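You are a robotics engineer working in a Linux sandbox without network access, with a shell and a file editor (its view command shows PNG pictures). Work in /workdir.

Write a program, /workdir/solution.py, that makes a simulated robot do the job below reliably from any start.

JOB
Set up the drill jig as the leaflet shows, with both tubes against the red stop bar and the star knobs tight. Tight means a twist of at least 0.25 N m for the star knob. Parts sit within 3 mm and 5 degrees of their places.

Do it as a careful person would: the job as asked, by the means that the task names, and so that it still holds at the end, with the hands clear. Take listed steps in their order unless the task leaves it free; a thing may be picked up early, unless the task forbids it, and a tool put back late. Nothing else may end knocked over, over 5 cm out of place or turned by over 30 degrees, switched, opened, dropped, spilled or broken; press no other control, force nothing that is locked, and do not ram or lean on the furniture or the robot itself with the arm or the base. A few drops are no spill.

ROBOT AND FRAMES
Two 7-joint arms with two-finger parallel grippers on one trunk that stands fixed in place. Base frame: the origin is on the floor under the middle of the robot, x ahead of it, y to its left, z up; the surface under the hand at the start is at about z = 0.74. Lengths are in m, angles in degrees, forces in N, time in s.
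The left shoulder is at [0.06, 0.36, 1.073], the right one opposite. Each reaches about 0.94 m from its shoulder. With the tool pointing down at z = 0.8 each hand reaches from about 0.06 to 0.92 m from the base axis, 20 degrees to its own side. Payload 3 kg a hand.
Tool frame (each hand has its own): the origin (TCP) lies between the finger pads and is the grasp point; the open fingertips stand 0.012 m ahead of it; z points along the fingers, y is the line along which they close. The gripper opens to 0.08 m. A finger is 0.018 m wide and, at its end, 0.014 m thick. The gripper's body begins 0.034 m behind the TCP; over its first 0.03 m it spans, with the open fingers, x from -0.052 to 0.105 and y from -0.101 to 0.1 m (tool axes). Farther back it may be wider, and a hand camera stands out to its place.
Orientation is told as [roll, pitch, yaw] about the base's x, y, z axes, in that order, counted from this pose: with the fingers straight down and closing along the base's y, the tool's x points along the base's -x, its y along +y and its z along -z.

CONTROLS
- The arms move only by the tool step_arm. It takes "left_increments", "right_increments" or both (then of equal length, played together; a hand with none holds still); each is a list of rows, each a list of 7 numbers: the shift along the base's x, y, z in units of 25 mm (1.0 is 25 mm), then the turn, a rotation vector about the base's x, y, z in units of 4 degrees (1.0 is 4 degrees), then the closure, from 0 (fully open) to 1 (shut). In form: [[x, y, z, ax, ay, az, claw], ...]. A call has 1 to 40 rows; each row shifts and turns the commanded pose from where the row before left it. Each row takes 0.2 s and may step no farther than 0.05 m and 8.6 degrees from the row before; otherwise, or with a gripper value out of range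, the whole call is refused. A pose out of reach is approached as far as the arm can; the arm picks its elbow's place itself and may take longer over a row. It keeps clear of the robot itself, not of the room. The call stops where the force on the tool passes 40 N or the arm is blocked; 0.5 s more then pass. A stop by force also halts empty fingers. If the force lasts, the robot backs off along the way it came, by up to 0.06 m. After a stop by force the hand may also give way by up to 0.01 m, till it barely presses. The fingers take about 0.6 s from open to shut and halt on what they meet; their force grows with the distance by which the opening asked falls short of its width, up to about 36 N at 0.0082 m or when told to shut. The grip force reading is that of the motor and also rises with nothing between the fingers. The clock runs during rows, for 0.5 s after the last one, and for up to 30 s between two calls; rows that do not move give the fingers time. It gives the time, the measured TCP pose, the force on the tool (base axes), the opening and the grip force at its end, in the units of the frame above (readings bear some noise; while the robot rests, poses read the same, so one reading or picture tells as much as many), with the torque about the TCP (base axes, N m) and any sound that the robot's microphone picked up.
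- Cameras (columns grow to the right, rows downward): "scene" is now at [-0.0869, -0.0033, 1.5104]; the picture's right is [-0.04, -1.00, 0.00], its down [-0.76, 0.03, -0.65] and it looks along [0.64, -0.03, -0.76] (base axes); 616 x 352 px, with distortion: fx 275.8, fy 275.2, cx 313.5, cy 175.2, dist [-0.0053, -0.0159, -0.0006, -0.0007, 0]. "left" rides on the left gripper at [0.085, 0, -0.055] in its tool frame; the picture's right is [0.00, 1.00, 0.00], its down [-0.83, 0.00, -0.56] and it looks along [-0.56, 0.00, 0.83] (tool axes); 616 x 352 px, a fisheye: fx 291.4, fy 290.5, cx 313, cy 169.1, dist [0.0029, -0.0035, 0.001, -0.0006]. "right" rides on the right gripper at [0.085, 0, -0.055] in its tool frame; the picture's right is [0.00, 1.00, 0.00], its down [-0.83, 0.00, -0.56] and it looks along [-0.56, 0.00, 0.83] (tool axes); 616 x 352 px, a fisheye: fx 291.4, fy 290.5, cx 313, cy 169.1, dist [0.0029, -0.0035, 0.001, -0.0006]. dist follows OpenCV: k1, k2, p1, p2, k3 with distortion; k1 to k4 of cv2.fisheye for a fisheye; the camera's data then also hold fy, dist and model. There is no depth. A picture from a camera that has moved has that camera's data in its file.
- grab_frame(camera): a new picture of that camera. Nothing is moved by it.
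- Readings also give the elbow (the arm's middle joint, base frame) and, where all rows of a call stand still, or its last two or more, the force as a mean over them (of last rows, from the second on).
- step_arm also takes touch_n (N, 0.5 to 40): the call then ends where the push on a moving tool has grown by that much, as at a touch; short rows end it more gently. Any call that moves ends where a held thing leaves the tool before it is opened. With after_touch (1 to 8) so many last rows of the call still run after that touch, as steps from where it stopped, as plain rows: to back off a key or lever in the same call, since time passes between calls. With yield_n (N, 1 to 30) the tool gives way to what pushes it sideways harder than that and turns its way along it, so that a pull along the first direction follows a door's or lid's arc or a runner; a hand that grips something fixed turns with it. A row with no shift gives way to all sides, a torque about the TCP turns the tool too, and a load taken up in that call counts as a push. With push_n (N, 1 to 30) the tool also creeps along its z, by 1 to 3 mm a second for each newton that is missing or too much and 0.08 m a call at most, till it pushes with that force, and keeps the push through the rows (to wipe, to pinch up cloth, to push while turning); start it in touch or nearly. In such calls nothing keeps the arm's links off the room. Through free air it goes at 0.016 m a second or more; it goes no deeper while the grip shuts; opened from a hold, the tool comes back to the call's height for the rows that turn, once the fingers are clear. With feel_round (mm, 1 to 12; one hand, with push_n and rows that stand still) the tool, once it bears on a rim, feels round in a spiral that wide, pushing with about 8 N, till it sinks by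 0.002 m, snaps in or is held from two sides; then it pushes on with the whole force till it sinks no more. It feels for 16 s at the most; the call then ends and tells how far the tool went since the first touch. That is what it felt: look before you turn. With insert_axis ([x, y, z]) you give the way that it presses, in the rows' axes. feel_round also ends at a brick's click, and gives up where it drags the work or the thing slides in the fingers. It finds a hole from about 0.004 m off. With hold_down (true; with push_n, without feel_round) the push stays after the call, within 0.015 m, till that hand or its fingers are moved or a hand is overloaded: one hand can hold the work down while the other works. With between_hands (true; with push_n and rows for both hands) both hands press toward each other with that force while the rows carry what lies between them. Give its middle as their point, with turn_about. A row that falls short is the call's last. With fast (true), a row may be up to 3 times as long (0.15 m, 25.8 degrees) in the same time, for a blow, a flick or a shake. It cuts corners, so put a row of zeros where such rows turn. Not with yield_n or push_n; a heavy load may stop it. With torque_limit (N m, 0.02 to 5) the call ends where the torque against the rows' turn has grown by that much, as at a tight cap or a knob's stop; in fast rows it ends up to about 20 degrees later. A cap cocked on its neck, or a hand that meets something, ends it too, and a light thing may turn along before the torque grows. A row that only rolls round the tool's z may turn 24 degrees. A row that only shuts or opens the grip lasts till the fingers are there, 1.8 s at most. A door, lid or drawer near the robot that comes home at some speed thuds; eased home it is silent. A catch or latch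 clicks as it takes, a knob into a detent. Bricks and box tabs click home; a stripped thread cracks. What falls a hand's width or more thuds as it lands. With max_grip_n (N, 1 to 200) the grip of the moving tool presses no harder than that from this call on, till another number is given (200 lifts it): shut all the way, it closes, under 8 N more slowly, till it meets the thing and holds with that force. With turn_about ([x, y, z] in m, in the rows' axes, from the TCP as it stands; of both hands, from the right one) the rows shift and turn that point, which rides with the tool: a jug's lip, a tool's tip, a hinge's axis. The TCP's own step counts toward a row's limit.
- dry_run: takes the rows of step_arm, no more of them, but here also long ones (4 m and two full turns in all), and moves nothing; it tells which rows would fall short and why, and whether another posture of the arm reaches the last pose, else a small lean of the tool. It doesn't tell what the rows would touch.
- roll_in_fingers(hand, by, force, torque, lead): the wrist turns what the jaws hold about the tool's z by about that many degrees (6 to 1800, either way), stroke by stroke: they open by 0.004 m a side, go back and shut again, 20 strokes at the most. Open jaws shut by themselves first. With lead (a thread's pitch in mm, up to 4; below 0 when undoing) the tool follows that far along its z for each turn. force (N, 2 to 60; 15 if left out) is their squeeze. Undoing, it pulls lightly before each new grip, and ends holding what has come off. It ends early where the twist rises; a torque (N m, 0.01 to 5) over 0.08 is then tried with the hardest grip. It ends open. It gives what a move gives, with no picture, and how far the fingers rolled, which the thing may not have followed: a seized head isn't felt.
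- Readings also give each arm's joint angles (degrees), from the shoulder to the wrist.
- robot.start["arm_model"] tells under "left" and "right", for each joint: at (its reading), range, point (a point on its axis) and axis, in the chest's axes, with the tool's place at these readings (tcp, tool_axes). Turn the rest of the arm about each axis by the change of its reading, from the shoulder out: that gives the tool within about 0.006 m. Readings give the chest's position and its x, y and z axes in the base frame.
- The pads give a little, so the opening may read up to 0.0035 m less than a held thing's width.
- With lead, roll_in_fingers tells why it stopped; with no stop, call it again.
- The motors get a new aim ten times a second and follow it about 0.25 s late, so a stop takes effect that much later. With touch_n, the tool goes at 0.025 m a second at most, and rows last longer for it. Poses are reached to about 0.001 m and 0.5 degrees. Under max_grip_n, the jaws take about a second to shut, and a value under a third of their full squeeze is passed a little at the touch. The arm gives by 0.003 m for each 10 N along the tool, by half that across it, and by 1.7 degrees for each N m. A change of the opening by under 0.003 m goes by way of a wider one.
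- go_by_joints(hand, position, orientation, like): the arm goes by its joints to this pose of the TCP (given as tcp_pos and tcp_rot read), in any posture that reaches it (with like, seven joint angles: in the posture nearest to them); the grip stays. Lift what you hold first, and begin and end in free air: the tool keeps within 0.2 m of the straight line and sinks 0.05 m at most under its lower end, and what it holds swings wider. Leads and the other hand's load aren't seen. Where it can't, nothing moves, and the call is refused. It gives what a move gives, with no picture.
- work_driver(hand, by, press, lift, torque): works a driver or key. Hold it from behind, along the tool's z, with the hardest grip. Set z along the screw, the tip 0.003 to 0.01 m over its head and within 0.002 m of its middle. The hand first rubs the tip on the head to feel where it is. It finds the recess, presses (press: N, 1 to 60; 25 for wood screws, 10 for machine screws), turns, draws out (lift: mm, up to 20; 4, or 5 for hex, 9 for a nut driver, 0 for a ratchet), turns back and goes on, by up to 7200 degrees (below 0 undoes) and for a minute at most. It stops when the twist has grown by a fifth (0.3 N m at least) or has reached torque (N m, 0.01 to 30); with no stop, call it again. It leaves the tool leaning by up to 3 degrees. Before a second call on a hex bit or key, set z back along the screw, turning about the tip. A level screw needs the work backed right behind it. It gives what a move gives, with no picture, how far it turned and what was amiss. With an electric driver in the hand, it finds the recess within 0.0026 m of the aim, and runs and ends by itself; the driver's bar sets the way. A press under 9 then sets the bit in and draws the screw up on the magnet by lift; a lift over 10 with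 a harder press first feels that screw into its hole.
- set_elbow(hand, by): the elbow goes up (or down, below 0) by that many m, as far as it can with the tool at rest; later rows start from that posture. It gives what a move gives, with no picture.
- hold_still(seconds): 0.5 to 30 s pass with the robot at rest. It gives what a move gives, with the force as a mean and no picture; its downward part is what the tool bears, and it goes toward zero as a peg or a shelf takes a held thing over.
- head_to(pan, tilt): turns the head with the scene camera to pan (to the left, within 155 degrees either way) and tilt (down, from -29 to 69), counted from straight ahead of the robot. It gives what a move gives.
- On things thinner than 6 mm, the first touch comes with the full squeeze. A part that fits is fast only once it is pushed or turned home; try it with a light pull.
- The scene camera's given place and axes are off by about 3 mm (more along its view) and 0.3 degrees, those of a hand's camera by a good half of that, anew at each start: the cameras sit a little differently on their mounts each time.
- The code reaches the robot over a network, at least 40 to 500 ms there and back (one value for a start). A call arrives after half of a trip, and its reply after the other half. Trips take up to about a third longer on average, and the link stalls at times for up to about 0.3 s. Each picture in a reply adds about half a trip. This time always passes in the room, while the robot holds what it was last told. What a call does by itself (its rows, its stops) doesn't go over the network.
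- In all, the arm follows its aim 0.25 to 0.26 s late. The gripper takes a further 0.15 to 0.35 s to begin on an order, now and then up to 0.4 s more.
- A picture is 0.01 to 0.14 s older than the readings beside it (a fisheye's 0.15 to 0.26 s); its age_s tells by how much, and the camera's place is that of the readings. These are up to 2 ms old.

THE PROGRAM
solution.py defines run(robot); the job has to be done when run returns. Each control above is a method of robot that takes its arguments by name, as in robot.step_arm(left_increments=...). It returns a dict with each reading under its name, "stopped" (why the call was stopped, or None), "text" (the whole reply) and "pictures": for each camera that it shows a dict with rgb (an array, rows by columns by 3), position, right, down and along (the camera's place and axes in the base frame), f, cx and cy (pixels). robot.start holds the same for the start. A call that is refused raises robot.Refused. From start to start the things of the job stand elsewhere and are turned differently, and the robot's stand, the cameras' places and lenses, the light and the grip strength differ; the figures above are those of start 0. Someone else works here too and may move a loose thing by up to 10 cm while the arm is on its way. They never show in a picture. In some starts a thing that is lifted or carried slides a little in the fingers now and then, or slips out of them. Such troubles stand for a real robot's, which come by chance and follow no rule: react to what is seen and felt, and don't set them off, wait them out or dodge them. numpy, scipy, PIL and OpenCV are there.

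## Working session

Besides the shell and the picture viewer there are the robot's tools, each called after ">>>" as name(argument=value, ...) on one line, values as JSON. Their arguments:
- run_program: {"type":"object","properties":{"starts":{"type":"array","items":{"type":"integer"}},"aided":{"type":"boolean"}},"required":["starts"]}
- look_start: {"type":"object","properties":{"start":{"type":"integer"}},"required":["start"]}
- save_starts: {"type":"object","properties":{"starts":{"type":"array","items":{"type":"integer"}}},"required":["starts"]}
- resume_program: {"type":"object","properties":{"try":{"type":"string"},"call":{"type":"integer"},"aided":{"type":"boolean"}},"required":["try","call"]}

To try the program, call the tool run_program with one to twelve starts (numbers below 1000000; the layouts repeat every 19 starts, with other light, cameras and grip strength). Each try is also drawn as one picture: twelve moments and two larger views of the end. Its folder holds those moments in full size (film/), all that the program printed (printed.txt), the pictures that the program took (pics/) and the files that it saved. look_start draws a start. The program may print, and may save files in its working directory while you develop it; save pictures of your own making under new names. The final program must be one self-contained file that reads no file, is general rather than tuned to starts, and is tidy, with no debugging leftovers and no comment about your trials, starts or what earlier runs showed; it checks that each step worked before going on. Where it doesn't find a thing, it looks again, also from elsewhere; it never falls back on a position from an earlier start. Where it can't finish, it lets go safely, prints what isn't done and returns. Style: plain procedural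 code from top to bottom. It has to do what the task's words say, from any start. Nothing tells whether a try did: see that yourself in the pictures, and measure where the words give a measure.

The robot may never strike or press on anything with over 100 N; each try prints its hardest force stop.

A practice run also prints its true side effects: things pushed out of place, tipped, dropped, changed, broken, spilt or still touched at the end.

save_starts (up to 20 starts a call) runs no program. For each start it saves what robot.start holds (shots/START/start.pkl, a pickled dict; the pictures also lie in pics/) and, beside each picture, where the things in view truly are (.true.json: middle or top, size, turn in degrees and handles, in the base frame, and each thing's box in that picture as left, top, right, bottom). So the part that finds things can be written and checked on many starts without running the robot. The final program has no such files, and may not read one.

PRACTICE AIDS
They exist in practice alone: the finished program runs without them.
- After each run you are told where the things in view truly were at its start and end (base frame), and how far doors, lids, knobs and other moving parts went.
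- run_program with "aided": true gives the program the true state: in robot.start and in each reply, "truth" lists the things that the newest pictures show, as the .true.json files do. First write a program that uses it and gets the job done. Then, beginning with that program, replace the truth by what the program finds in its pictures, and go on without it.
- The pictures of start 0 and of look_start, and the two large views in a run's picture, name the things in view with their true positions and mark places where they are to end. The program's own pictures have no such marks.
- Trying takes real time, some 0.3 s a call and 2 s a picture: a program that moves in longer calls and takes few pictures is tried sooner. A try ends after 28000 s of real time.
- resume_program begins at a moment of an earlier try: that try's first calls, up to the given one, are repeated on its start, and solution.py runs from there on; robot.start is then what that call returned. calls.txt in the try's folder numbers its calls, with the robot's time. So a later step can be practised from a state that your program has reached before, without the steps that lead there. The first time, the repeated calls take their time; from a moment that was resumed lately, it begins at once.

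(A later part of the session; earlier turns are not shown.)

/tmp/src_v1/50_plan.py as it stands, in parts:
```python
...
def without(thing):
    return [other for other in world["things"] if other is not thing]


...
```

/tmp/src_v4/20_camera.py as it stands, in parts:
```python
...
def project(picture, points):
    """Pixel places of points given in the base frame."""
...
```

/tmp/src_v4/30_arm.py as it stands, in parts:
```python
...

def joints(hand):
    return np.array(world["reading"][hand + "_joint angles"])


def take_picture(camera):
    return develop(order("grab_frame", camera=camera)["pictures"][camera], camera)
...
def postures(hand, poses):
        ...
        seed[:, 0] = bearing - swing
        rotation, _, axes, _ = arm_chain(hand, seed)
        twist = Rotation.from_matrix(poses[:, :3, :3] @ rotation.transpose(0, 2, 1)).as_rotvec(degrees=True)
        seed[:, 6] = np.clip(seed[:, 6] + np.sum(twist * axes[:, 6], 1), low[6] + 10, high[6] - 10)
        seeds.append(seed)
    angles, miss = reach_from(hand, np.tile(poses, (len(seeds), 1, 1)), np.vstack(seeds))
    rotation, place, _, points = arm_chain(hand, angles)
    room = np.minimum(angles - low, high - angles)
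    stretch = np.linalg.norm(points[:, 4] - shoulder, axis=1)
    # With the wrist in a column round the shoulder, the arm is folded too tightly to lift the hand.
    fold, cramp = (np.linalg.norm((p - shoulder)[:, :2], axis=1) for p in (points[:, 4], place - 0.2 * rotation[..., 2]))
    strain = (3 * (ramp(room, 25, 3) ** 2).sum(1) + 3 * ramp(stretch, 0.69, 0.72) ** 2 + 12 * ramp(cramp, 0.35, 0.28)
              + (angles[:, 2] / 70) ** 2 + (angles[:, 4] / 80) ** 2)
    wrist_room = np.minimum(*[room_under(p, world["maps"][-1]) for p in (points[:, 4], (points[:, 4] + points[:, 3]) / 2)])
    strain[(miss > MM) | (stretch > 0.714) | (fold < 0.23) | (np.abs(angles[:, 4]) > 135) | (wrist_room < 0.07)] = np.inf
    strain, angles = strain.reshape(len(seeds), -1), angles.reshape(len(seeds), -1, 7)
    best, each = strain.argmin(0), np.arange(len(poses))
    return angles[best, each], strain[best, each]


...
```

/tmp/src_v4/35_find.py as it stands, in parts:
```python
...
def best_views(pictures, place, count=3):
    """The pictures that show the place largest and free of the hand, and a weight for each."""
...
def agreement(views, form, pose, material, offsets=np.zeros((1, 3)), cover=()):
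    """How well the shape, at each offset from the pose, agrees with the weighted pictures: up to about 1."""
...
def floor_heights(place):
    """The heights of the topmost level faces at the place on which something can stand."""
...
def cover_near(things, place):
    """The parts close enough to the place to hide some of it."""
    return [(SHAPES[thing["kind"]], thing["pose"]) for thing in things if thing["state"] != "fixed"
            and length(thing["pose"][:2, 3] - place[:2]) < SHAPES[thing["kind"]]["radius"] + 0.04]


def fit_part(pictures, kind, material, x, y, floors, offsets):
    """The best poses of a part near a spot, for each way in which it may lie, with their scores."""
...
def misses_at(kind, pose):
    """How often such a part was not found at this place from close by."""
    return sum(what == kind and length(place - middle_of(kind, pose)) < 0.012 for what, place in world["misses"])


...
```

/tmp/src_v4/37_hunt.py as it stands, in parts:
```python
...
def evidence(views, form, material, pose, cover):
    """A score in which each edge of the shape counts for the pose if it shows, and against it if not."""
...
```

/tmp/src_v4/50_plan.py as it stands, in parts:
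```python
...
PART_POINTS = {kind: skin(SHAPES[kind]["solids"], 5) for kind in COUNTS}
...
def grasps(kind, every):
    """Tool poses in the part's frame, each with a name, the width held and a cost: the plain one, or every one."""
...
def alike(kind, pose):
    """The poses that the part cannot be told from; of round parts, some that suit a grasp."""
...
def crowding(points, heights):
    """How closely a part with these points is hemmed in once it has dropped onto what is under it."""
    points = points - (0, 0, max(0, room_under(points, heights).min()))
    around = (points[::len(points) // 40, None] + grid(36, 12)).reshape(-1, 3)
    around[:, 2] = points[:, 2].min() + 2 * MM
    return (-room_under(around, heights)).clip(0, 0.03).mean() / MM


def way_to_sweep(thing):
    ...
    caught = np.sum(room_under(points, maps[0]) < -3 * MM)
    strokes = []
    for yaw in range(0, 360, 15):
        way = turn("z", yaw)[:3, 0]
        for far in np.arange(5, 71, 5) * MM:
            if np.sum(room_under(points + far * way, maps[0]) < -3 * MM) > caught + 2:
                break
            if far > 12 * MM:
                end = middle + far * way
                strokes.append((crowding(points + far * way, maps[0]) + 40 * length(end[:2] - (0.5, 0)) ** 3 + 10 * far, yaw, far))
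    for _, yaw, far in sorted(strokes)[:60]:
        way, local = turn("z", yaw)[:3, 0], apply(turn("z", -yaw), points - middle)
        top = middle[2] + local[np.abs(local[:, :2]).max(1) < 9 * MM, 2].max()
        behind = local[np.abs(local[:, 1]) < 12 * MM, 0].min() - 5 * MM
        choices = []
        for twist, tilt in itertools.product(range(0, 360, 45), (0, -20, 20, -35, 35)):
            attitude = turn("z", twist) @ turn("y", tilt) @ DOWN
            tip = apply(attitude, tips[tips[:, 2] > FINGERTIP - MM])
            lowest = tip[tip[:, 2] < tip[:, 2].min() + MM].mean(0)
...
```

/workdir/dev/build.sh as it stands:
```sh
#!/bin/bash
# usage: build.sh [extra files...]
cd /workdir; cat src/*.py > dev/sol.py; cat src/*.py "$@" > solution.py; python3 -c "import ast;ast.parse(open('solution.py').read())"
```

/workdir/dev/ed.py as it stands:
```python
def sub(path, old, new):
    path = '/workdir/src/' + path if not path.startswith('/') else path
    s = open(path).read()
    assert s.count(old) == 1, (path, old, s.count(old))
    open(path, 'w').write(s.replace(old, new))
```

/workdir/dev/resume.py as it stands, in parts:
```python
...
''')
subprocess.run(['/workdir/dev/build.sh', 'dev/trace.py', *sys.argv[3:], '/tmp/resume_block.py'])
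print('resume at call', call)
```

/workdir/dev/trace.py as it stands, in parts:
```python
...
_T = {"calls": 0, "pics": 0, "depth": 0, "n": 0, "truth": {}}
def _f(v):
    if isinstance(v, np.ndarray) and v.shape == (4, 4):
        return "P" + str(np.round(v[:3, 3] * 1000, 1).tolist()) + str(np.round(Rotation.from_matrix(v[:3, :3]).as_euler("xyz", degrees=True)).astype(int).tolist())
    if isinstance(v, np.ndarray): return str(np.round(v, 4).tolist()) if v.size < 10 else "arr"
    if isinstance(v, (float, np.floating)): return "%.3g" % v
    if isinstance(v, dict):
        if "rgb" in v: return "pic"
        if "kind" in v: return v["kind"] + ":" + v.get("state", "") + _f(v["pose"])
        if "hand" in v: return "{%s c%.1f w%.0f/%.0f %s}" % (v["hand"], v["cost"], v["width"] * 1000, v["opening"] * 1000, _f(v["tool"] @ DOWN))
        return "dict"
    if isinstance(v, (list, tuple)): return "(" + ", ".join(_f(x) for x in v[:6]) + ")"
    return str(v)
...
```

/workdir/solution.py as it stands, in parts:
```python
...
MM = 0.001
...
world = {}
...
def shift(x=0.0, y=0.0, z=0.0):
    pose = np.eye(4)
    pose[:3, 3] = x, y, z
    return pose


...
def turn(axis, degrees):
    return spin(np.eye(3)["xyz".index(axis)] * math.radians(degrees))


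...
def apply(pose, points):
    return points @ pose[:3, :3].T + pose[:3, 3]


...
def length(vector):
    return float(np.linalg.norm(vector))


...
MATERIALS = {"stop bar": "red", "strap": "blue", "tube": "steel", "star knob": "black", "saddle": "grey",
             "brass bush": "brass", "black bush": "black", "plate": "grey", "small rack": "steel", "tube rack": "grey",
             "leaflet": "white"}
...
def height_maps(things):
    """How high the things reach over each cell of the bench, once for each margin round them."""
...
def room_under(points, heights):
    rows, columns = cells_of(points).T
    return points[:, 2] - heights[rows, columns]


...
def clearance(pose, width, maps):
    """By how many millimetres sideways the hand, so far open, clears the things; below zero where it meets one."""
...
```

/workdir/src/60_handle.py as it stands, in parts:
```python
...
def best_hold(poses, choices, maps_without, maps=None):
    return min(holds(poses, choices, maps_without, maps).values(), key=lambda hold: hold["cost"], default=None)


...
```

>>> resume_program(try="029_start101", call=366, aided=true)

```text
start 101: the program ran to its end; ended at 1102 s after 84 calls; force stops 0; side effects: none; picture: runs/030_start101/film.png
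truly, at the start (base frame, m): tube saddle middle [0.48, 0.487, 0.755], turned -105.0 degrees; tube saddle middle [0.561, 0.46, 0.755], turned 145.0 degrees; tube saddle middle [0.54, 0.578, 0.755], turned -74.0 degrees; tube saddle middle [0.576, 0.346, 0.755], turned -98.0 degrees; stop bar middle [0.727, 0.324, 0.762], turned 90.0 degrees; undrilled tube middle [0.69, -0.15, 0.77], turned -90.0 degrees; undrilled tube middle [0.75, -0.15, 0.77], turned -90.0 degrees; clamp strap middle [0.65, 0.554, 0.748], turned -117.0 degrees; drill bush middle [0.575, 0.224, 0.751], turned 123.0 degrees; drill bush middle [0.567, -0.025, 0.749], turned 34.0 degrees; clamp strap middle [0.766, 0.399, 0.748], turned 133.0 degrees; drill bush middle [0.579, 0.09, 0.751], turned 98.0 degrees; drill bush middle [0.457, 0.058, 0.751], turned -35.0 degrees; star knob middle [0.512, 0.011, 0.758], turned 16.0 degrees; star knob middle [0.475, -0.14, 0.758], turned -62.0 degrees
truly, at the end (base frame, m): tube saddle middle [0.704, 0.23, 0.771], turned 90.0 degrees; tube saddle middle [0.704, 0.07, 0.771], turned -90.0 degrees; tube saddle middle [0.636, 0.07, 0.771], turned 90.0 degrees; tube saddle middle [0.636, 0.23, 0.771], turned 90.0 degrees; stop bar middle [0.67, 0.259, 0.778], turned -90.0 degrees; undrilled tube middle [0.69, -0.15, 0.77], turned -90.0 degrees; undrilled tube middle [0.75, -0.15, 0.77], turned -90.0 degrees; clamp strap middle [0.65, 0.554, 0.748], turned -117.0 degrees; drill bush middle [0.575, 0.224, 0.751], turned 123.0 degrees; drill bush middle [0.567, -0.025, 0.749], turned 34.0 degrees; clamp strap middle [0.766, 0.399, 0.748], turned 133.0 degrees; drill bush middle [0.579, 0.09, 0.751], turned 98.0 degrees; drill bush middle [0.457, 0.058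, 0.751], turned -35.0 degrees; star knob middle [0.512, 0.011, 0.758], turned 16.0 degrees; star knob middle [0.475, -0.14, 0.758], turned -62.0 degrees
```

```bash
cd /workdir; cut -c1-200 runs/030_start101/log.txt | head -40
```

```text
[366 891s] do_step ((stop bar, 0, 108, 0, 90))
 [366 891s] plan  -> None cpu6
  [366 891s] way_to_sweep  -> ({left c1.5 w0/0 P[673.5, 322.6, 774.4][0, 0, 90]}, 0.007, [-0.0563, 0.0325, 0.0]) 
  [372 913s] step_arm {'touch_n': 5} LP[5.1, 172.5, 19.0][0, 0, 90] F[0.2, 0.2, 0.4] op0.0 g33  
  [374 916s] step_arm {'touch_n': 4} LP[4.2, 172.5, 12.3][0, 0, 90] F[-0.1, -0.3, -0.1] op0.0 g34 STOP stopped in row 3 (left hand): touch 
  [375 922s] step_arm {'push_n': 10} LP[-51.4, 205.0, 11.9][0, 0, 90] F[1.2, -1.7, 10.1] op0.0 g33  
 [376 923s] sweep  -> True 
 [376 923s] find_again (stop bar:looseP[618.4, 332.6, 747.8][-92, 90, 0], P[669.7, 258.7, 756.1][0, 0, 90])
  [389 945s] hunt stop bar TRUE [-51, 205, -8] tilt 90 | 1.11/0.6/89
  [401 993s] hunt close stop bar TRUE [-51, 205, -8] tilt 90 | 1.12/0.3/90
 [401 993s] find_again  -> True cpu28
 [401 993s] plan  -> (19.2, stop bar:looseP[618.6, 333.0, 748.1][-92, 90, 0], {left c5.1 w44/64 P[621.0, 355.3, 756.2][0, 45, 2]}, {left c3.0 w44/52 P[601.0, 426.8, 797.6][-26, -42, -102]}, False) cpu
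 [401 993s] move_part 
   [405 1009s] refit stop bar 1 moved [0.7 0.2 0. ] [-0.   0.  -0.3] score 0.98 P[619.2, 333.2, 748.1][-92, 90, 0]
   [411 1024s] step_arm {'touch_n': 5} LP[-47.9, 205.5, -0.7][1, 45, 2] F[0.8, -0.1, -0.8] op64.2 g0  
  [412 1027s] pick_up  -> P[-3.3, -22.2, 7.4][90, -45, 180] 
   [413 1027s] TRUE in hand stop bar [ 1.2 -0.4  0.7] tilt 90 yaw 167.0 op44.9
   [415 1036s] carry  -> True 
   [416 1036s] TRUE in hand stop bar [ 0.4 -0.4  0.7] tilt 109 yaw 59.0 op44.9
   [417 1039s] step_arm {'touch_n': 4} LP[-66.6, 277.8, 41.7][-26, -42, -103] F[0.0, 0.1, 0.0] op44.9 g43 STOP stopped in row 9 (left hand): touch 
  [417 1039s] set_down  -> {left c3.0 w44/52 P[601.0, 426.8, 797.6][-26, -42, -102]} 
  [421 1044s] refit stop bar 1 moved [0.9 0.9 0. ] [0.  0.  0.7] score 0.95 P[578.6, 431.6, 801.7][-109, 0, -119]
 [421 1044s] move_part  -> True 
 [421 1044s] plan  -> (6.27, stop bar:looseP[578.6, 431.6, 801.7][-109, 0, -119], {left c2.9 w16/36 P[617.7, 409.7, 789.9][0, 64, -29]}, {left c3.3 w16/23 P[672.9, 258.7, 802.3][0, -45, -180]}, True) 
 [421 1044s] move_part 
   [425 1053s] refit stop bar 1 moved [0.9 0.1 0. ] [-0.   0.  -1.4] score 1.00 P[579.6, 431.7, 801.7][-109, 0, -121]
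   [431 1069s] step_arm {'touch_n': 5} LP[-50.6, 259.5, 34.1][0, 64, -31] F[-0.7, -0.7, -0.2] op36.0 g0  
  [437 1077s] pick_up  -> P[30.4, -0.0, 35.9][135, 0, -90] 
   [438 1077s] TRUE in hand stop bar [ 1.1 -0.1 -0. ] tilt 109 yaw 59.0 op15.8
   [440 1085s] carry  -> True 
   [441 1085s] TRUE in hand stop bar [ 1.1 -0.2 -0.2] tilt 0 yaw -90.0 op15.8
   [444 1091s] step_arm {'touch_n': 6} LP[4.1, 108.8, 48.0][0, -45, 180] F[-0.2, -0.3, -1.2] op15.8 g43 STOP stopped in row 6 (left hand): touch 
  [444 1091s] put_in_place  -> True 
  [448 1095s] refit stop bar 1 moved [-1.   0.6  0. ] [ 0.  -0.  -0.1] score 1.05 P[668.7, 259.3, 756.1][0, 0, 90]
 [448 1095s] move_part  -> True 
[448 1095s] do_step  -> True cpu46
[450 1102s] END
```

```bash
cd /workdir; dev/build.sh; python3 - <<'E'
import ast, re
s = open('solution.py').read(); t = ast.parse(s)
names = []
for n in t.body:
    if isinstance(n, ast.FunctionDef): names.append(n.name)
    elif isinstance(n, ast.Assign):
        for tg in n.targets:
            names += [x.id for x in ast.walk(tg) if isinstance(x, ast.Name)]
    elif isinstance(n, (ast.Import, ast.ImportFrom)): names += [(a.asname or a.name) for a in n.names]
uses = [x.id for x in ast.walk(t) if isinstance(x, ast.Name) and isinstance(x.ctx, ast.Load)]
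print('unused', [n for n in names if n not in uses])
print('dups', [n for n in set(names) if names.count(n) > 1])
for f in t.body:
    if isinstance(f, ast.FunctionDef):
        st = {x.id for x in ast.walk(f) if isinstance(x, ast.Name) and isinstance(x.ctx, ast.Store)} | {a.arg for a in f.args.args}
        ld = {x.id for x in ast.walk(f) if isinstance(x, ast.Name) and isinstance(x.ctx, ast.Load)}
        if st - ld - {'_'}: print(f.name, st - ld - {'_'})
E
awk 'length > 120 {print FILENAME":"FNR": "$0}' src/*.py; cat src/10_geometry.py
```

```text
unused ['joints']
dups []
src/20_camera.py:40:             cv2.fillConvexPoly(mask, cv2.convexHull(np.round(project(picture, points) * 8).astype(np.int32)), 1, shift=3)
src/30_arm.py:161:     fold, cramp = (np.linalg.norm((p - shoulder)[:, :2], axis=1) for p in (points[:, 4], place - 0.2 * rotation[..., 2]))
src/30_arm.py:164:     wrist_room = np.minimum(*[room_under(p, world["maps"][-1]) for p in (points[:, 4], (points[:, 4] + points[:, 3]) / 2)])
src/30_arm.py:165:     strain[(miss > MM) | (stretch > 0.714) | (fold < 0.23) | (np.abs(angles[:, 4]) > 135) | (wrist_room < 0.07)] = np.inf
src/35_find.py:117:         pose = shift(x, y, world["table"] - form["corners"][:, 2].min()) @ turn("z", yaw) @ shift(*-outline["middle"][:2])
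src/35_find.py:202:     for score, pose in sorted(((score - 0.1 * misses_at(kind, pose), pose) for score, pose in found), key=lambda item: -item[0]):
src/35_find.py:217:              fit_part(pictures, kind, MATERIALS[kind], x, y, floor_heights((x, y)), offsets)[0] for x, y, z, yaw in spots]
src/35_find.py:226:     scores = np.max([[agreement(views, form, pose, material, offsets, cover) for pose in poses] for material in materials], 0)
src/37_hunt.py:82:         views, cover = best_views(pictures, np.array([x, y, world["table"] + 0.02])), cover_near(world["things"], (x, y))
src/37_hunt.py:92:         found += [(evidence(views, form, material, pose, cover) - doubt, pose) for poses, doubt in ((flat, 0), (free, 0.08))
src/50_plan.py:6:               ("x", 11.6, [(0, y, -0.5) for y in (0, -4, 4)] + [(0, 0, 2)]), ("z", 23, [(0, y, 11.5) for y in (0, -4, 4)]))
src/50_plan.py:238:                 strokes.append((crowding(points + far * way, maps[0]) + 40 * length(end[:2] - (0.5, 0)) ** 3 + 10 * far, yaw, far))
src/50_plan.py:249:             starts += [(np.r_[middle[:2] + (behind - ((tip - lowest) @ way).max()) * way[:2], height] - lowest, 0, far + 5 * MM)
src/50_plan.py:253:                 if all(clearance(shift(*(s * stroke * way - (0, 0, sink))) @ tool, 0, maps) >= 2 for s in np.linspace(0, 1, 5)):
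src/60_handle.py:280:     hold = best_hold(alike("star knob", knob["pose"]), grasps("star knob", False), height_maps(without(knob)), world["maps"])
"""Sets up the drill jig as its leaflet shows.

Order: four saddles, stop bar, two tubes, two straps, two black bushes, two brass bushes, two
star knobs. Things are found by fitting their known shapes to camera pictures. Poses are 4 x 4
matrices in metres; shapes are given in millimetres.
"""
import itertools
import math
import re

import cv2
import numpy as np
from scipy.spatial import ConvexHull
from scipy.spatial.transform import Rotation

MM = 0.001
CELL = 2 * MM
HANDS = ("left", "right")
SIDE = {"left": 1, "right": -1}
DOWN = np.diag([-1.0, 1.0, -1.0, 1.0])

# What the program knows at the moment: the last readings, calibration, and the things found.
world = {}


# ---------------------------------------------------------------------------- poses

def shift(x=0.0, y=0.0, z=0.0):
    pose = np.eye(4)
    pose[:3, 3] = x, y, z
    return pose


def spin(vector):
    """The pose turned by a rotation vector in radians."""
    pose = np.eye(4)
    pose[:3, :3] = cv2.Rodrigues(np.asarray(vector, float))[0]
    return pose


def turn(axis, degrees):
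    return spin(np.eye(3)["xyz".index(axis)] * math.radians(degrees))


def inverse(pose):
    return np.linalg.inv(pose)


def apply(pose, points):
    return points @ pose[:3, :3].T + pose[:3, 3]


def placed_at(pose, place):
    pose = pose.copy()
    pose[:3, 3] = place
    return pose


def turn_between(a, b):
    """The rotation vector in degrees (base axes) that takes pose a to pose b."""
    return Rotation.from_matrix(b[:3, :3] @ a[:3, :3].T).as_rotvec(degrees=True)


def length(vector):
    return float(np.linalg.norm(vector))


def unit(vectors):
    return vectors / (np.linalg.norm(vectors, axis=-1, keepdims=True) + 1e-12)


def angle(a, b):
    return math.degrees(math.acos(np.clip(unit(a) @ unit(b), -1, 1)))


def heading(vector):
    return math.degrees(math.atan2(vector[1], vector[0]))


# ---------------------------------------------------------------------------- shapes

def prism(outline, low, high, axis=2, smooth=False):
    """An outline drawn out along an axis: its edges, and the planes of its convex hull."""
    outline = np.array(outline, float)
    following = np.roll(outline, -1, 0)
    if np.sum(outline[:, 0] * following[:, 1] - outline[:, 1] * following[:, 0]) < 0:
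        outline = outline[::-1]
    axes = np.roll(np.eye(3), 2 - axis, axis=0)
    foot, top = (np.c_[outline, np.full(len(outline), z)] @ axes * MM for z in (low, high))
    run = np.roll(foot, -1, 0) - foot
    walls = unit(np.cross(run, axes[2]))
    edges = []
    for i, wall in enumerate(walls):
        edges.append((foot[i], foot[i] + run[i], wall, -axes[2], False))
        edges.append((top[i], top[i] + run[i], wall, axes[2], False))
        edges.append((foot[i], top[i], wall, walls[i - 1], smooth))
    hull = ConvexHull(outline * MM).equations
    return {"edges": edges, "corners": np.vstack([foot, top]),
            "normals": np.vstack([hull[:, :2] @ axes[:2], -axes[2], axes[2]]),
            "offsets": np.r_[-hull[:, 2], -low * MM, high * MM]}


def block(x0, x1, y0, y1, z0, z1):
    return prism([(x0, y0), (x1, y0), (x1, y1), (x0, y1)], z0, z1)


def circle(a, b, radius, sides, lobe=0.0):
    around = np.arange(sides) * 2 * np.pi / sides
    radius = radius + lobe * np.cos(6 * around)
    return np.c_[a + radius * np.cos(around), b + radius * np.sin(around)]


def rod(a, b, radius, low, high, axis=2, sides=24):
    return prism(circle(a, b, radius, sides), low, high, axis, smooth=True)


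def rim(outline, level, axis=2, facing=1):
    """A line on a flat face, such as the mouth of a hole."""
    axes = np.roll(np.eye(3), 2 - axis, axis=0)
    points = np.c_[outline, np.full(len(outline), level)] @ axes * MM
    normal = facing * axes[2]
    return {"edges": [(points[i - 1], points[i], normal, normal, False) for i in range(len(points))]}


def inside(solids, points):
    found = np.zeros(len(points), bool)
    for solid in solids:
        found |= (points @ solid["normals"].T < solid["offsets"]).all(1)
    return found


def hidden(solids, eye, points):
    """Which points the solids hide from the eye."""
    found = np.zeros(len(points), bool)
    ways = unit(eye - points)
    for solid in solids:
        room = solid["offsets"] - 0.2 * MM - points @ solid["normals"].T
        slope = ways @ solid["normals"].T
        slope[np.abs(slope) < 1e-9] = 1e-9
        crossing = room / slope
        found |= np.where(slope < 0, crossing, 0).max(1).clip(0) < np.where(slope > 0, crossing, 9).min(1)
    return found


def shape(pieces, spacing=2.0):
    """Solids and rims as one shape, with points spread along the edges that can be seen."""
    solids = [piece for piece in pieces if "normals" in piece]
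    samples = []
    for piece in pieces:
        rows = []
        for start, end, face_a, face_b, smooth in piece["edges"]:
            count = max(1, round(length(end - start) / MM / spacing))
            rows += [np.r_[start + (i + 0.5) / count * (end - start), unit(end - start), face_a, face_b, smooth]
                     for i in range(count)]
        rows = np.array(rows)
        if "normals" in piece:
            others = [solid for solid in solids if solid is not piece]
            points, a, b = rows[:, :3], rows[:, 6:9], rows[:, 9:12]
            rows = rows[~(inside(others, points + (a - b) * 0.1 * MM) | inside(others, points + (b - a) * 0.1 * MM))]
        samples.append(rows)
    rows = np.vstack(samples)
    corners = np.vstack([solid["corners"] for solid in solids])
    middle = (corners.min(0) + corners.max(0)) / 2
    return {"points": rows[:, :3], "ways": rows[:, 3:6], "face_a": rows[:, 6:9], "face_b": rows[:, 9:12],
            "smooth": rows[:, 12] > 0, "solids": solids, "corners": corners, "middle": middle,
            "radius": np.linalg.norm(corners - middle, axis=1).max()}


def skin(solids, spacing):
    """Points all over the surface of the solids."""
    points = []
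    for solid in solids:
        for a, b, c in solid["corners"][ConvexHull(solid["corners"]).simplices]:
            count = math.ceil(max(length(b - a), length(c - a), length(c - b)) / (spacing * MM))
            points += [a + (i * (b - a) + j * (c - a)) / count
                       for i in range(count + 1) for j in range(count + 1 - i)]
    points = np.array(points)
    corners = np.vstack([solid["corners"] for solid in solids])
    return np.vstack([corners, points[np.unique(np.round(points / (spacing * MM)), axis=0, return_index=True)[1]]])


def eyelets(apart):
    return [piece for y in (-apart, apart) for piece in (rod(0, y, 6.75, 0, 8), rim(circle(0, y, 3.5, 12), 8))]


# A part's z points up as it sits in the jig and its y runs along its length.
BUSH = shape([rod(0, 0, 9.2, 11.5, 23), rod(0, 0, 5.8, 0, 11.5), rim(circle(0, 0, 3, 12), 23)])
SHAPES = {
    "saddle": shape([prism([(0, 0), (15 * s, 0), (15 * s, 30), (13.5 * s, 30), (0, 16.5)], -12, 12, 0)
                     for s in (1, -1)] + eyelets(20.6)),
    "stop bar": shape([block(-8, 8, -50, 50, 0, 44.5)] + eyelets(55.6), 3),
    "tube": shape([rod(0, 0, 12.5, -100, 100, 1, 32), rim(circle(0, 0, 10.5, 24), 100, 1),
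                   rim(circle(0, 0, 10.5, 24), -100, 1, -1)], 4),
    "strap": shape([block(-13, 13, -49, 49, 4, 16)]
                   + [prism([(a * s, 0), (b * s, 0), (c * s, 4), (a * s, 4)], -13, 13, 0)
                      for s in (1, -1) for a, b, c in ((49, 44.6, 40.6), (19, 23.4, 27.4))]
                   + [rim(circle(0, y, radius, 16), level, 2, facing) for level, facing in ((16, 1), (4, -1))
                      for y, radius in ((-34, 6.3), (0, 4.3), (34, 6.3))], 3),
    "black bush": BUSH,
    "brass bush": BUSH,
    "star knob": shape([prism(circle(0, 0, 17.4, 48, -1.15), 25, 34.5, smooth=True),
                        prism(circle(0, 0, 15.6, 48, -1.05), 34.5, 37, smooth=True), rod(0, 0, 7, 0, 25)]),
}


def resting(form, attitude):
    """The pose in which the shape, so turned, lies on the plane z = 0 with its middle over the origin."""
    x, y, _ = apply(attitude, form["middle"])
    return shift(-x, -y, -apply(attitude, form["corners"])[:, 2].min()) @ attitude


def middle_of(kind, pose):
    return apply(pose, SHAPES[kind]["middle"])


def turned(kind, pose, degrees):
    """A part's pose after a turn about the vertical through its middle."""
    middle = middle_of(kind, pose)
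    return shift(*middle) @ turn("z", degrees) @ shift(*-middle) @ pose


MATERIALS = {"stop bar": "red", "strap": "blue", "tube": "steel", "star knob": "black", "saddle": "grey",
             "brass bush": "brass", "black bush": "black", "plate": "grey", "small rack": "steel", "tube rack": "grey",
             "leaflet": "white"}
COUNTS = {"stop bar": 1, "strap": 2, "tube": 2, "star knob": 2, "saddle": 4, "brass bush": 2, "black bush": 2}
ROUND = ("black bush", "brass bush", "star knob")

# The ways in which a part can lie; the first is the way it sits in the jig. Each has the axis and angle
# by which the part is tipped, the turn about the vertical after which it looks the same again, and the
# slant from which it drops into that lie when it is let go.
BUSH_LIES = (("y", 0, 1, 0), ("y", 90, 360, 30), ("y", 180, 1, 0))
LIES = {kind: [(resting(SHAPES[kind], turn(axis, tip)), repeat, slack) for axis, tip, repeat, slack in ways]
        for kind, ways in {
            "saddle": (("y", 0, 180, 30), ("y", 90, 360, 30), ("y", 180, 180, 0)),
            "stop bar": (("y", 0, 180, 0), ("y", 90, 360, 0), ("y", 180, 180, 0), ("x", 108.7, 360, 0)),
            "tube": (("y", 0, 180, 0),),
            "strap": (("y", 0, 180, 15), ("y", 90, 360, 0), ("y", 180, 180, 0), ("x", 90, 360, 0)),
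            "black bush": BUSH_LIES, "brass bush": BUSH_LIES,
            "star knob": (("y", 0, 60, 0), ("y", 68, 360, 30), ("y", 180, 60, 0))}.items()}

# The base plate has its origin in the middle of its top face, and its y points to the stop bar.
PLATE_THICKNESS = 16
PLATE = shape([block(-80, 80, -145, 145, -PLATE_THICKNESS, 0)]
              + [rod(0, y, 4, 0, 70, sides=16) for y in (-42, 42)]
              + [rod(x * s, y, 2.5, 0, 11, sides=10) for s in (1, -1)
                 for x, y in ((13.4, 80), (54.6, 80), (13.4, -80), (54.6, -80), (55.6, 108.5))]
              + [rod(70 * s, 135 * t, 6, 0, 4, sides=12) for s in (1, -1) for t in (1, -1)], 4)
SMALL_RACK = shape([block(-50, 10, -89, 89, 0, 5), block(10, 50, -89, 89, 0, 15)]
                   + [rim(circle(30, y, 6.5, 12), 15) for y in (-75, -25, 25, 75)]
                   + [rod(-31, y, 3, 5, 17, sides=8) for y in (-40, 40)]
                   + [rod(-35, y, 5, 5, 8, sides=12) for y in (-77, 77)], 5)
TUBE_RACK = shape([block(-57, 57, -68.5, 68.5, 0, 4)] + [rod(x, 0, 4.5, 4, 7, sides=12) for x in (-49, 49)]
                  + [prism([(z, s * x) for z, x in profile], y, y + 11, 1) for y in (-65, 54) for s in (1, -1)
                     for profile in ([(4, 53), (27, 53), (27, 44.7), (12.3, 30), (4, 30)],
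                                     [(4, 0), (27, 0), (27, 15.3), (12.3, 30), (4, 30)])], 5)
RACK_PLACES = {("tube rack", "tube"): ((-30, 0, 30), (30, 0, 30)),
               ("small rack", "star knob"): ((-31, -40, 5), (-31, 40, 5))}
LEAFLET = shape([prism([(0, 0), (0, 3), (262, 143), (0, 180)], -210, 210, 1)], 10)
LEAFLET_FOOT = shape([block(0, 16, -210, 210, 0, 1)], 10)
BINS_BEHIND, BINS_HEIGHT = 0.288, 0.16
SHAPES.update({"plate": PLATE, "small rack": SMALL_RACK, "tube rack": TUBE_RACK, "leaflet": LEAFLET})


def fingers(opening):
    half = opening / MM / 2
    return [prism([(s * half, 12.3), (s * (half + 14.5), 12.3), (s * (half + 14.5), -4.5), (s * half, -4.5)],
                  -9, 9, 0) for s in (1, -1)] + [
            prism([(s * (half + 4), -4.5), (s * (half + 14.5), 10), (s * (half + 26), -21), (s * (half + 26), -35),
                   (s * (half + 4), -35)], -10.5, 10.5, 0) for s in (1, -1)]


# The gripper's body, the box on its back, the camera and the wrist, in the tool frame.
HAND_BODY = [prism([(-34, -19), (-34, 19), (-100, 32), (-126, 32), (-126, -32), (-100, -32)], -103, 103, 1),
             block(-53, -25, -19, 19, -82, -41),
             prism([(-46, 92), (-65, 106), (-80, 87), (-60, 72)], -15, 15, 1),
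             rod(0, 0, 46, -200, -105, sides=12), block(-30, 30, 0, 92, -162, -116)]
FINGERTIP = 0.0123
FINGER_HALF_WIDTH = 0.009
PAD_CENTRE = 0.0045
CAMERA_PLACE = np.array([0.085, 0.0, -0.055])
CAMERA_VIEW = np.array([-0.562, 0.0, 0.827])
```

```bash
cd /workdir; cat src/20_camera.py
```

```text
# ---------------------------------------------------------------------------- pictures

def project(picture, points):
    """Pixel places of points given in the base frame."""
    x, y, z = np.moveaxis((points - picture["pose"][:3, 3]) @ picture["pose"][:3, :3], -1, 0)
    k = picture["dist"]
    if picture["model"] == "fisheye":
        off = np.hypot(x, y) + 1e-12
        theta = np.arctan2(off, z)
        t2 = theta * theta
        scale = theta * (1 + t2 * (k[0] + t2 * (k[1] + t2 * (k[2] + t2 * k[3])))) / off
        u, v = x * scale, y * scale
    else:
        a, b = x / np.maximum(z, MM), y / np.maximum(z, MM)
        r2 = np.minimum(a * a + b * b, 3)
        scale = 1 + r2 * (k[0] + r2 * (k[1] + r2 * k[4]))
        u = a * scale + 2 * k[2] * a * b + k[3] * (r2 + 2 * a * a)
        v = b * scale + k[2] * (r2 + 2 * b * b) + 2 * k[3] * a * b
    return np.stack([picture["cx"] + picture["f"] * u, picture["cy"] + picture["fy"] * v], -1)


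def sample(image, pixels, how=cv2.INTER_LINEAR):
    """The image's values at pixel places of any layout; zero outside the image."""
    flat = pixels.reshape(-1, 2).astype(np.float32)
    padded = np.vstack([flat, np.zeros((-len(flat) % 256, 2), np.float32)]).reshape(-1, 256, 2)
    values = cv2.remap(image, padded, None, how)
    return values.reshape(-1, *image.shape[2:])[:len(flat)].reshape(*pixels.shape[:-1], *image.shape[2:])


def silhouette(picture, solids, pose, grow=0):
    mask = np.zeros(picture["rgb"].shape[:2], np.uint8)
    for solid in solids:
        half = len(solid["corners"]) // 2
        ends = [np.arange(2 * half), np.r_[np.roll(np.arange(half), 1), np.roll(np.arange(half), 1) + half]]
        corners = apply(pose, solid["corners"])
        lines = [(corners[ends[0]], corners[ends[1]]), (corners[:half], corners[half:])]
        points = np.vstack([a + (b - a) * s for a, b in lines for s in np.arange(6) / 6])
        points = points[(points - picture["pose"][:3, 3]) @ picture["pose"][:3, 2] > 0]
        if len(points):
            cv2.fillConvexPoly(mask, cv2.convexHull(np.round(project(picture, points) * 8).astype(np.int32)), 1, shift=3)
    if grow:
        mask = cv2.dilate(mask, cv2.getStructuringElement(cv2.MORPH_ELLIPSE, (2 * grow + 1,) * 2))
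    return mask > 0


def develop(raw, camera):
    """A picture with its corrected pose, its edge and colour maps, and the area free of the hand."""
    picture = {key: raw[key] for key in ("rgb", "f", "fy", "cx", "cy", "dist", "model")}
    given = np.eye(4)
    given[:3] = np.array([raw["right"], raw["down"], raw["along"], raw["position"]]).T
    # The tool's pose is read more exactly than the place of the camera that rides on it.
    carrier = tool_pose(camera) if camera in HANDS else given
    mount = world["mount"].setdefault(camera, inverse(carrier) @ given)
    picture.update(camera=camera, carrier=carrier, pose=carrier @ mount)
    rows, columns = np.indices(raw["rgb"].shape[:2])
    free = (np.minimum(rows, rows.max() - rows) > 3) & (np.minimum(columns, columns.max() - columns) > 3)
    if camera in HANDS:
        free &= np.hypot(columns - raw["cx"], rows - raw["cy"]) < raw["f"]
        free &= ~silhouette(picture, fingers(opening(camera)) + HAND_BODY[:1], tool_pose(camera), 3)
    picture["free"] = free.astype(np.float32)
    return analyse(picture)


def edge_map(tone):
    """Edges as vectors of twice their normal's angle, of a length from 0 to 1."""
    soft = cv2.GaussianBlur(tone, (0, 0), 0.6)
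    gx, gy = (cv2.Sobel(soft, cv2.CV_32F, *order) / 8 for order in ((1, 0), (0, 1)))
    tensor = np.dstack([(gx * gx - gy * gy).sum(2), (2 * gx * gy).sum(2), (gx * gx + gy * gy).sum(2)])
    tensor = cv2.GaussianBlur(tensor, (0, 0), 0.8)
    return tensor[..., :2] / (tensor[..., 2:] + 25)


def analyse(picture):
    rgb = picture["rgb"].astype(np.float32)
    # Changes of hue count for more than changes of brightness, which may be mere shadows.
    tone = 100 * np.log(rgb + 25)
    picture["tone"] = 3 * tone - 2 * tone.mean(2, keepdims=True)
    picture["edges"] = edge_map(picture["tone"]) * picture["free"][..., None]

    # Colours are measured against the bench's wood, which takes out the light and the colour cast.
    logs = np.log(cv2.GaussianBlur(rgb, (0, 0), 0.8) + 6)
    colour = np.dstack([logs[..., 0] - logs[..., 1], logs[..., 1] - logs[..., 2], logs.mean(2)])
    wood = ((np.abs(colour[..., 0] - 0.27) < 0.17) & (np.abs(colour[..., 1] - 0.45) < 0.25)
            & (colour[..., 2] > 3.8) & (picture["free"] > 0))
    if wood.mean() > 0.08:
        world["wood"][picture["camera"]] = np.median(colour[wood], axis=0)
    reference = world["wood"].get(picture["camera"], np.array([0.25, 0.42, 4.6]))
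    picture["colour"] = (colour - reference).astype(np.float32)
    return picture


def ramp(values, zero, one):
    return np.clip((values - zero) / (one - zero), 0, 1)


def colour_map(picture, name):
    """How much each pixel looks like the named material, from 0 to 1."""
    if name not in picture:
        red, yellow, light = np.moveaxis(picture["colour"], -1, 0)
        plain = ramp(np.abs(red + 0.15), 0.35, 0.22) * ramp(yellow, -0.6, -0.48)
        grey = plain * ramp(yellow, -0.06, -0.2)
        picture[name] = picture["free"] * {
            "not wood": lambda: 1 - ramp(np.abs(red), 0.16, 0.08) * ramp(np.abs(yellow), 0.22, 0.12),
            "red": lambda: ramp(red, 0.25, 0.45),
            "blue": lambda: ramp(red, -0.5, -0.7) * ramp(yellow, -0.4, -0.55),
            "grey": lambda: grey,
            "steel": lambda: grey * ramp(light, -0.95, -0.6),
            "white": lambda: grey * ramp(light, -0.05, 0.15),
            "black": lambda: plain * ramp(light, -0.35, -0.6) * ramp(yellow, 0.0, -0.15),
            "brass": lambda: ramp(yellow - 0.8 * red.clip(0), 0.04, 0.09) * ramp(np.abs(red), 0.3, 0.2),
        }[name]().astype(np.float32)
    return picture[name]


# ---------------------------------------------------------------------------- fitting shapes to pictures

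def seen_edges(picture, form, pose, cover=()):
    """The shape's edge points in view: places, pixels, outward pixel normals, and which lie on the outline."""
    eye = picture["pose"][:3, 3]
    local_eye = apply(inverse(pose), eye)
    front_a, front_b = (np.sum((local_eye - form["points"]) * form[face], 1) > 0 for face in ("face_a", "face_b"))
    chosen = np.nonzero(np.where(form["smooth"], front_a != front_b, front_a | front_b))[0]
    chosen = chosen[~hidden(form["solids"], local_eye, form["points"][chosen])]
    points = apply(pose, form["points"][chosen])
    keep = np.ones(len(points), bool)
    for other, other_pose in cover:
        back = inverse(other_pose)
        keep &= ~hidden(other["solids"], apply(back, eye), apply(back, points))
    chosen, points = chosen[keep], points[keep]
    pixels = project(picture, points)
    along = project(picture, points + form["ways"][chosen] @ pose[:3, :3].T * 0.2 * MM) - pixels
    normals = unit(np.c_[-along[:, 1], along[:, 0]])
    outward = (form["face_a"][chosen] + form["face_b"][chosen]) @ pose[:3, :3].T
    flip = np.sum((project(picture, points + outward * 0.2 * MM) - pixels) * normals, 1) < 0
    normals[flip] *= -1
    return points, pixels, normals, (front_a != front_b)[chosen]


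def nearest_edges(picture, pixels, normals, reach):
    """How far along each normal the picture's edge lies, and how far it can be trusted."""
    steps = np.arange(-reach - 1, reach + 1.01, 0.5)
    line = pixels[:, None] + steps[None, :, None] * normals[:, None]
    across = np.c_[-normals[:, 1], normals[:, 0]][:, None]
    profile = sum(sample(picture["tone"], line + s * across, cv2.INTER_CUBIC) for s in (-1, 0, 1)) / 3
    slope = np.linalg.norm(profile[:, 2:] - profile[:, :-2], axis=2)
    middle = slope[:, 1:-1]
    merit = middle * (middle >= slope[:, 2:]) * (middle >= slope[:, :-2]) * np.exp(-0.5 * (steps[2:-2] / reach) ** 2)
    best, row = merit.argmax(1), np.arange(len(pixels))
    before, peak, after = slope[row, best], slope[row, best + 1], slope[row, best + 2]
    offset = steps[best + 2] + 0.25 * np.clip((before - after) / (before - 2 * peak + after - 1e-6), -1, 1)
    usable = sample(picture["free"], pixels + offset[:, None] * normals) > 0.99
    return offset, ramp(peak, 2, 14) * usable * (merit.max(1) > 0)


def edge_equations(picture, form, pose, reach, cover):
    """Weighted equations between small shifts of the shape's points and the edges in the picture."""
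    points, pixels, normals, _ = seen_edges(picture, form, pose, cover)
    usable = sample(picture["free"], pixels) > 0.99 if len(points) else np.zeros(0, bool)
    if not usable.any():
        return np.zeros((0, 3)), np.zeros((0, 3)), np.zeros(0), np.zeros(0)
    points, pixels, normals = points[usable], pixels[usable], normals[usable]
    offset, trust = nearest_edges(picture, pixels, normals, reach)
    gains = np.stack([np.sum((project(picture, points + step * 0.1 * MM) - pixels) * normals, 1) * 10
                      for step in np.eye(3)], 1)
    return points, gains, offset, trust


def motion_gains(points, gains, centre, axes):
    """Pixels per millimetre along, and per degree about, three axes through a centre."""
    return np.c_[gains @ axes, np.cross(points - centre, gains) @ axes / MM * math.radians(1)]


def moved(pose, centre, axes, motion):
    return shift(*(centre + axes @ motion[:3] * MM)) @ spin(np.radians(axes @ motion[3:])) @ shift(*-centre) @ pose


def solve(rows, offset, trust, reach, spread, so_far):
    """One robust step; spread tells how far each unknown may be expected to move in all."""
    stiffness = np.diag(4 / (np.asarray(spread, float) + 1e-4) ** 2)
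    step = np.zeros(len(so_far))
    for scale in (reach, reach / 2, reach / 4, reach / 4):
        weighted = rows.T * (trust / (1 + ((offset - rows @ step) / scale) ** 2))
        step = np.linalg.solve(weighted @ rows + stiffness, weighted @ offset - stiffness @ so_far)
    return step


def align(pictures, form, pose, spread, reaches=(4, 3, 2, 2), axes=np.eye(3), cover=()):
    """Moves the pose onto the edges in the pictures. Spread: mm along and degrees about the axes."""
    total = np.zeros(6)
    for reach in reaches:
        centre = apply(pose, form["middle"])
        points, gains, offset, trust = (np.concatenate(part) for part in
                                        zip(*[edge_equations(p, form, pose, reach, cover) for p in pictures]))
        step = solve(motion_gains(points, gains, centre, axes), offset, trust, reach, spread, total)
        pose = moved(pose, centre, axes, step)
        total += step
    return pose


def edge_match(picture, pixels, normals):
    """How plainly the picture has an edge across each normal at its pixel, from -1 to 1."""
    doubled = np.c_[normals[:, 0] ** 2 - normals[:, 1] ** 2, 2 * normals[:, 0] * normals[:, 1]]
    return np.sum(sample(picture["edges"], pixels) * doubled, -1)


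def likeness(picture, form, pose, material, offsets=np.zeros((1, 3)), cover=()):
    """For each offset of the pose: how well the edges agree, the colour inside and outside, and the share in view."""
    _, pixels, normals, outline = seen_edges(picture, form, pose, cover)
    if outline.sum() < 8:
        return np.zeros((4, len(offsets)))
    if len(offsets) > 1:
        pixels, normals, outline = (part[::len(outline) // 120 + 1] for part in (pixels, normals, outline))
    centre = apply(pose, form["middle"])
    pixels = pixels + (project(picture, centre + offsets) - project(picture, centre))[:, None]
    weight = np.where(outline, 1.0, 0.5) * (sample(picture["free"], pixels) > 0.99)
    edge = np.sum(edge_match(picture, pixels, normals) * weight, 1) / (weight.sum(1) + 5)
    paint = colour_map(picture, material)
    share = weight * outline
    inner, outer = (np.sum(sample(paint, pixels + s * normals) * share, 1) / (share.sum(1) + 3) for s in (-2.5, 3.0))
    return np.array([edge, inner, outer, (weight > 0).mean(1)])
```

```bash
cd /workdir/dev; python3 - <<'E'
from ed import sub
sub('20_camera.py', '''            cv2.fillConvexPoly(mask, cv2.convexHull(np.round(project(picture, points) * 8).astype(np.int32)), 1, shift=3)
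''', '''            outline = cv2.convexHull(np.round(project(picture, points) * 8).astype(np.int32))
            cv2.fillConvexPoly(mask, outline, 1, shift=3)
''')
sub('20_camera.py', '''    for reach in reaches:
        centre = apply(pose, form["middle"])''', '''    for reach in reaches if pictures else ():
        centre = apply(pose, form["middle"])''')
sub('30_arm.py', '''def joints(hand):
    return np.array(world["reading"][hand + "_joint angles"])


''', '')
sub('30_arm.py', '''    stretch = np.linalg.norm(points[:, 4] - shoulder, axis=1)
    # With the wrist in a column round the shoulder, the arm is folded too tightly to lift the hand.
    fold, cramp = (np.linalg.norm((p - shoulder)[:, :2], axis=1) for p in (points[:, 4], place - 0.2 * rotation[..., 2]))
''', '''    elbow, wrist = points[:, 3], points[:, 4]
    stretch = np.linalg.norm(wrist - shoulder, axis=1)
    # With the wrist in a column round the shoulder, the arm is folded too tightly to lift the hand.
    fold, cramp = (np.linalg.norm((p - shoulder)[:, :2], axis=1) for p in (wrist, place - 0.2 * rotation[..., 2]))
''')
sub('30_arm.py', '''    wrist_room = np.minimum(*[room_under(p, world["maps"][-1]) for p in (points[:, 4], (points[:, 4] + points[:, 3]) / 2)])
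    strain[(miss > MM) | (stretch > 0.714) | (fold < 0.23) | (np.abs(angles[:, 4]) > 135) | (wrist_room < 0.07)] = np.inf
''', '''    too_low = np.minimum(*[room_under(p, world["maps"][-1]) for p in (wrist, (wrist + elbow) / 2)]) < 0.07
    strain[(miss > MM) | (stretch > 0.714) | (fold < 0.23) | (np.abs(angles[:, 4]) > 135) | too_low] = np.inf
''')
sub('35_find.py', '''        pose = shift(x, y, world["table"] - form["corners"][:, 2].min()) @ turn("z", yaw) @ shift(*-outline["middle"][:2])
''', '''        z = world["table"] - form["corners"][:, 2].min()
        pose = shift(x, y, z) @ turn("z", yaw) @ shift(*-outline["middle"][:2])
''')
sub('35_find.py', '''    for score, pose in sorted(((score - 0.1 * misses_at(kind, pose), pose) for score, pose in found), key=lambda item: -item[0]):
''', '''    found = [(score - 0.1 * misses_at(kind, pose), pose) for score, pose in found]
    for score, pose in sorted(found, key=lambda item: -item[0]):
''')
sub('35_find.py', '''             fit_part(pictures, kind, MATERIALS[kind], x, y, floor_heights((x, y)), offsets)[0] for x, y, z, yaw in spots]
''', '''             fit_part(pictures, kind, MATERIALS[kind], x, y, floor_heights((x, y)), offsets)[0]
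             for x, y, z, yaw in spots]
''')
sub('35_find.py', '''    scores = np.max([[agreement(views, form, pose, material, offsets, cover) for pose in poses] for material in materials], 0)
''', '''    scores = np.max([[agreement(views, form, pose, material, offsets, cover) for pose in poses]
                     for material in materials], 0)
''')
sub('37_hunt.py', '''        views, cover = best_views(pictures, np.array([x, y, world["table"] + 0.02])), cover_near(world["things"], (x, y))
''', '''        views = best_views(pictures, np.array([x, y, world["table"] + 0.02]))
        cover = cover_near(world["things"], (x, y))
''')
sub('37_hunt.py', '''        found += [(evidence(views, form, material, pose, cover) - doubt, pose) for poses, doubt in ((flat, 0), (free, 0.08))
                  for pose in poses if room_under(apply(pose, PART_POINTS[kind]), heights).min() < 4 * MM]
''', '''        found += [(evidence(views, form, material, pose, cover) - doubt, pose)
                  for poses, doubt in ((flat, 0), (free, 0.08)) for pose in poses
                  if room_under(apply(pose, PART_POINTS[kind]), heights).min() < 4 * MM]
''')
sub('50_plan.py', ''' + [(0, 0, 2)]), ("z", 23,''', ''' + [(0, 0, 2)]),
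              ("z", 23,''')
sub('50_plan.py', '''                end = middle + far * way
                strokes.append((crowding(points + far * way, maps[0]) + 40 * length(end[:2] - (0.5, 0)) ** 3 + 10 * far, yaw, far))
''', '''                remoteness = 40 * length((middle + far * way)[:2] - (0.5, 0)) ** 3
                strokes.append((crowding(points + far * way, maps[0]) + remoteness + 10 * far, yaw, far))
''')
sub('50_plan.py', '''            starts += [(np.r_[middle[:2] + (behind - ((tip - lowest) @ way).max()) * way[:2], height] - lowest, 0, far + 5 * MM)
''', '''            back = middle + (behind - ((tip - lowest) @ way).max()) * way
            starts += [(np.r_[back[:2], height] - lowest, 0, far + 5 * MM)
''')
sub('50_plan.py', '''                if all(clearance(shift(*(s * stroke * way - (0, 0, sink))) @ tool, 0, maps) >= 2 for s in np.linspace(0, 1, 5)):
''', '''                path = (shift(*(s * stroke * way - (0, 0, sink))) @ tool for s in np.linspace(0, 1, 5))
                if all(clearance(step, 0, maps) >= 2 for step in path):
''')
sub('60_handle.py', '''    hold = best_hold(alike("star knob", knob["pose"]), grasps("star knob", False), height_maps(without(knob)), world["maps"])
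''', '''    kind = knob["kind"]
    hold = best_hold(alike(kind, knob["pose"]), grasps(kind, False), height_maps(without(knob)), world["maps"])
''')
s = open('trace.py').read()
s = s.replace('def _f(v):', 'def joints(hand): return np.array(world["reading"][hand + "_joint angles"])\ndef _f(v):', 1)
open('trace.py', 'w').write(s)
E
cd ..; dev/build.sh; awk 'length > 120 {print FILENAME":"FNR": "$0}' solution.py; grep -n "open(\|pickle\|truth\|print(" solution.py; sed -n '/^def fit_fallen/,/^def hunt/p' solution.py | head -12; python3 -c "
import time; t=time.time(); exec(open('solution.py').read()); print(time.time()-t)"; grep -n "^# ---" solution.py; awk 'prev !~ /^$/ && /^# -----/ {print "no blank before", FNR} {prev=$0}' solution.py
```

```text
818:def footprint(solids, pose, half):
853:        face = footprint(form["solids"], turn("z", yaw) @ shift(*-form["middle"]), half)
2015:        print("Nothing is done: the jig's plate was not found.")
2024:        print(f"Not done: the {kind} at ({x}, {y}) mm on the plate.")
2027:            print(f"Not sure: a {thing['kind']} is fitted, but may be off its place.")
def fit_fallen(pictures, kind, spots, starts=()):
    """Parts of a kind near the spots, best first, whether they lie flat or lean on something."""
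    form, material = SHAPES[kind], fallen_material(kind)
    pictures = [without_known(picture) for picture in pictures]
    heights = height_maps(world["things"])[1]
    found, leaning = [], []
    for x, y, *rough in spots:
        views = best_views(pictures, np.array([x, y, world["table"] + 0.02]))
        cover = cover_near(world["things"], (x, y))
        if kind == "tube":
            flat, free = [fit_tube(pictures, x, y, *rough)[1]] if rough else [], []
        else:
1.3872478008270264
26:# ---------------------------------------------------------------------------- poses
80:# ---------------------------------------------------------------------------- shapes
284:# ---------------------------------------------------------------------------- pictures
399:# ---------------------------------------------------------------------------- fitting shapes to pictures
507:# ---------------------------------------------------------------------------- room for the hand
564:# ---------------------------------------------------------------------------- readings and simple moves
657:# ---------------------------------------------------------------------------- the arm's postures
802:# ---------------------------------------------------------------------------- finding things
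1061:# ---------------------------------------------------------------------------- finding a part that has fallen
1172:# ---------------------------------------------------------------------------- the plate and the cameras
1259:# ---------------------------------------------------------------------------- surveying the bench
1350:# ---------------------------------------------------------------------------- choosing a grasp
1615:# ---------------------------------------------------------------------------- picking up and carrying
1762:# ---------------------------------------------------------------------------- putting in place
1862:# ---------------------------------------------------------------------------- finishing a seated part
1921:# ---------------------------------------------------------------------------- the job
```

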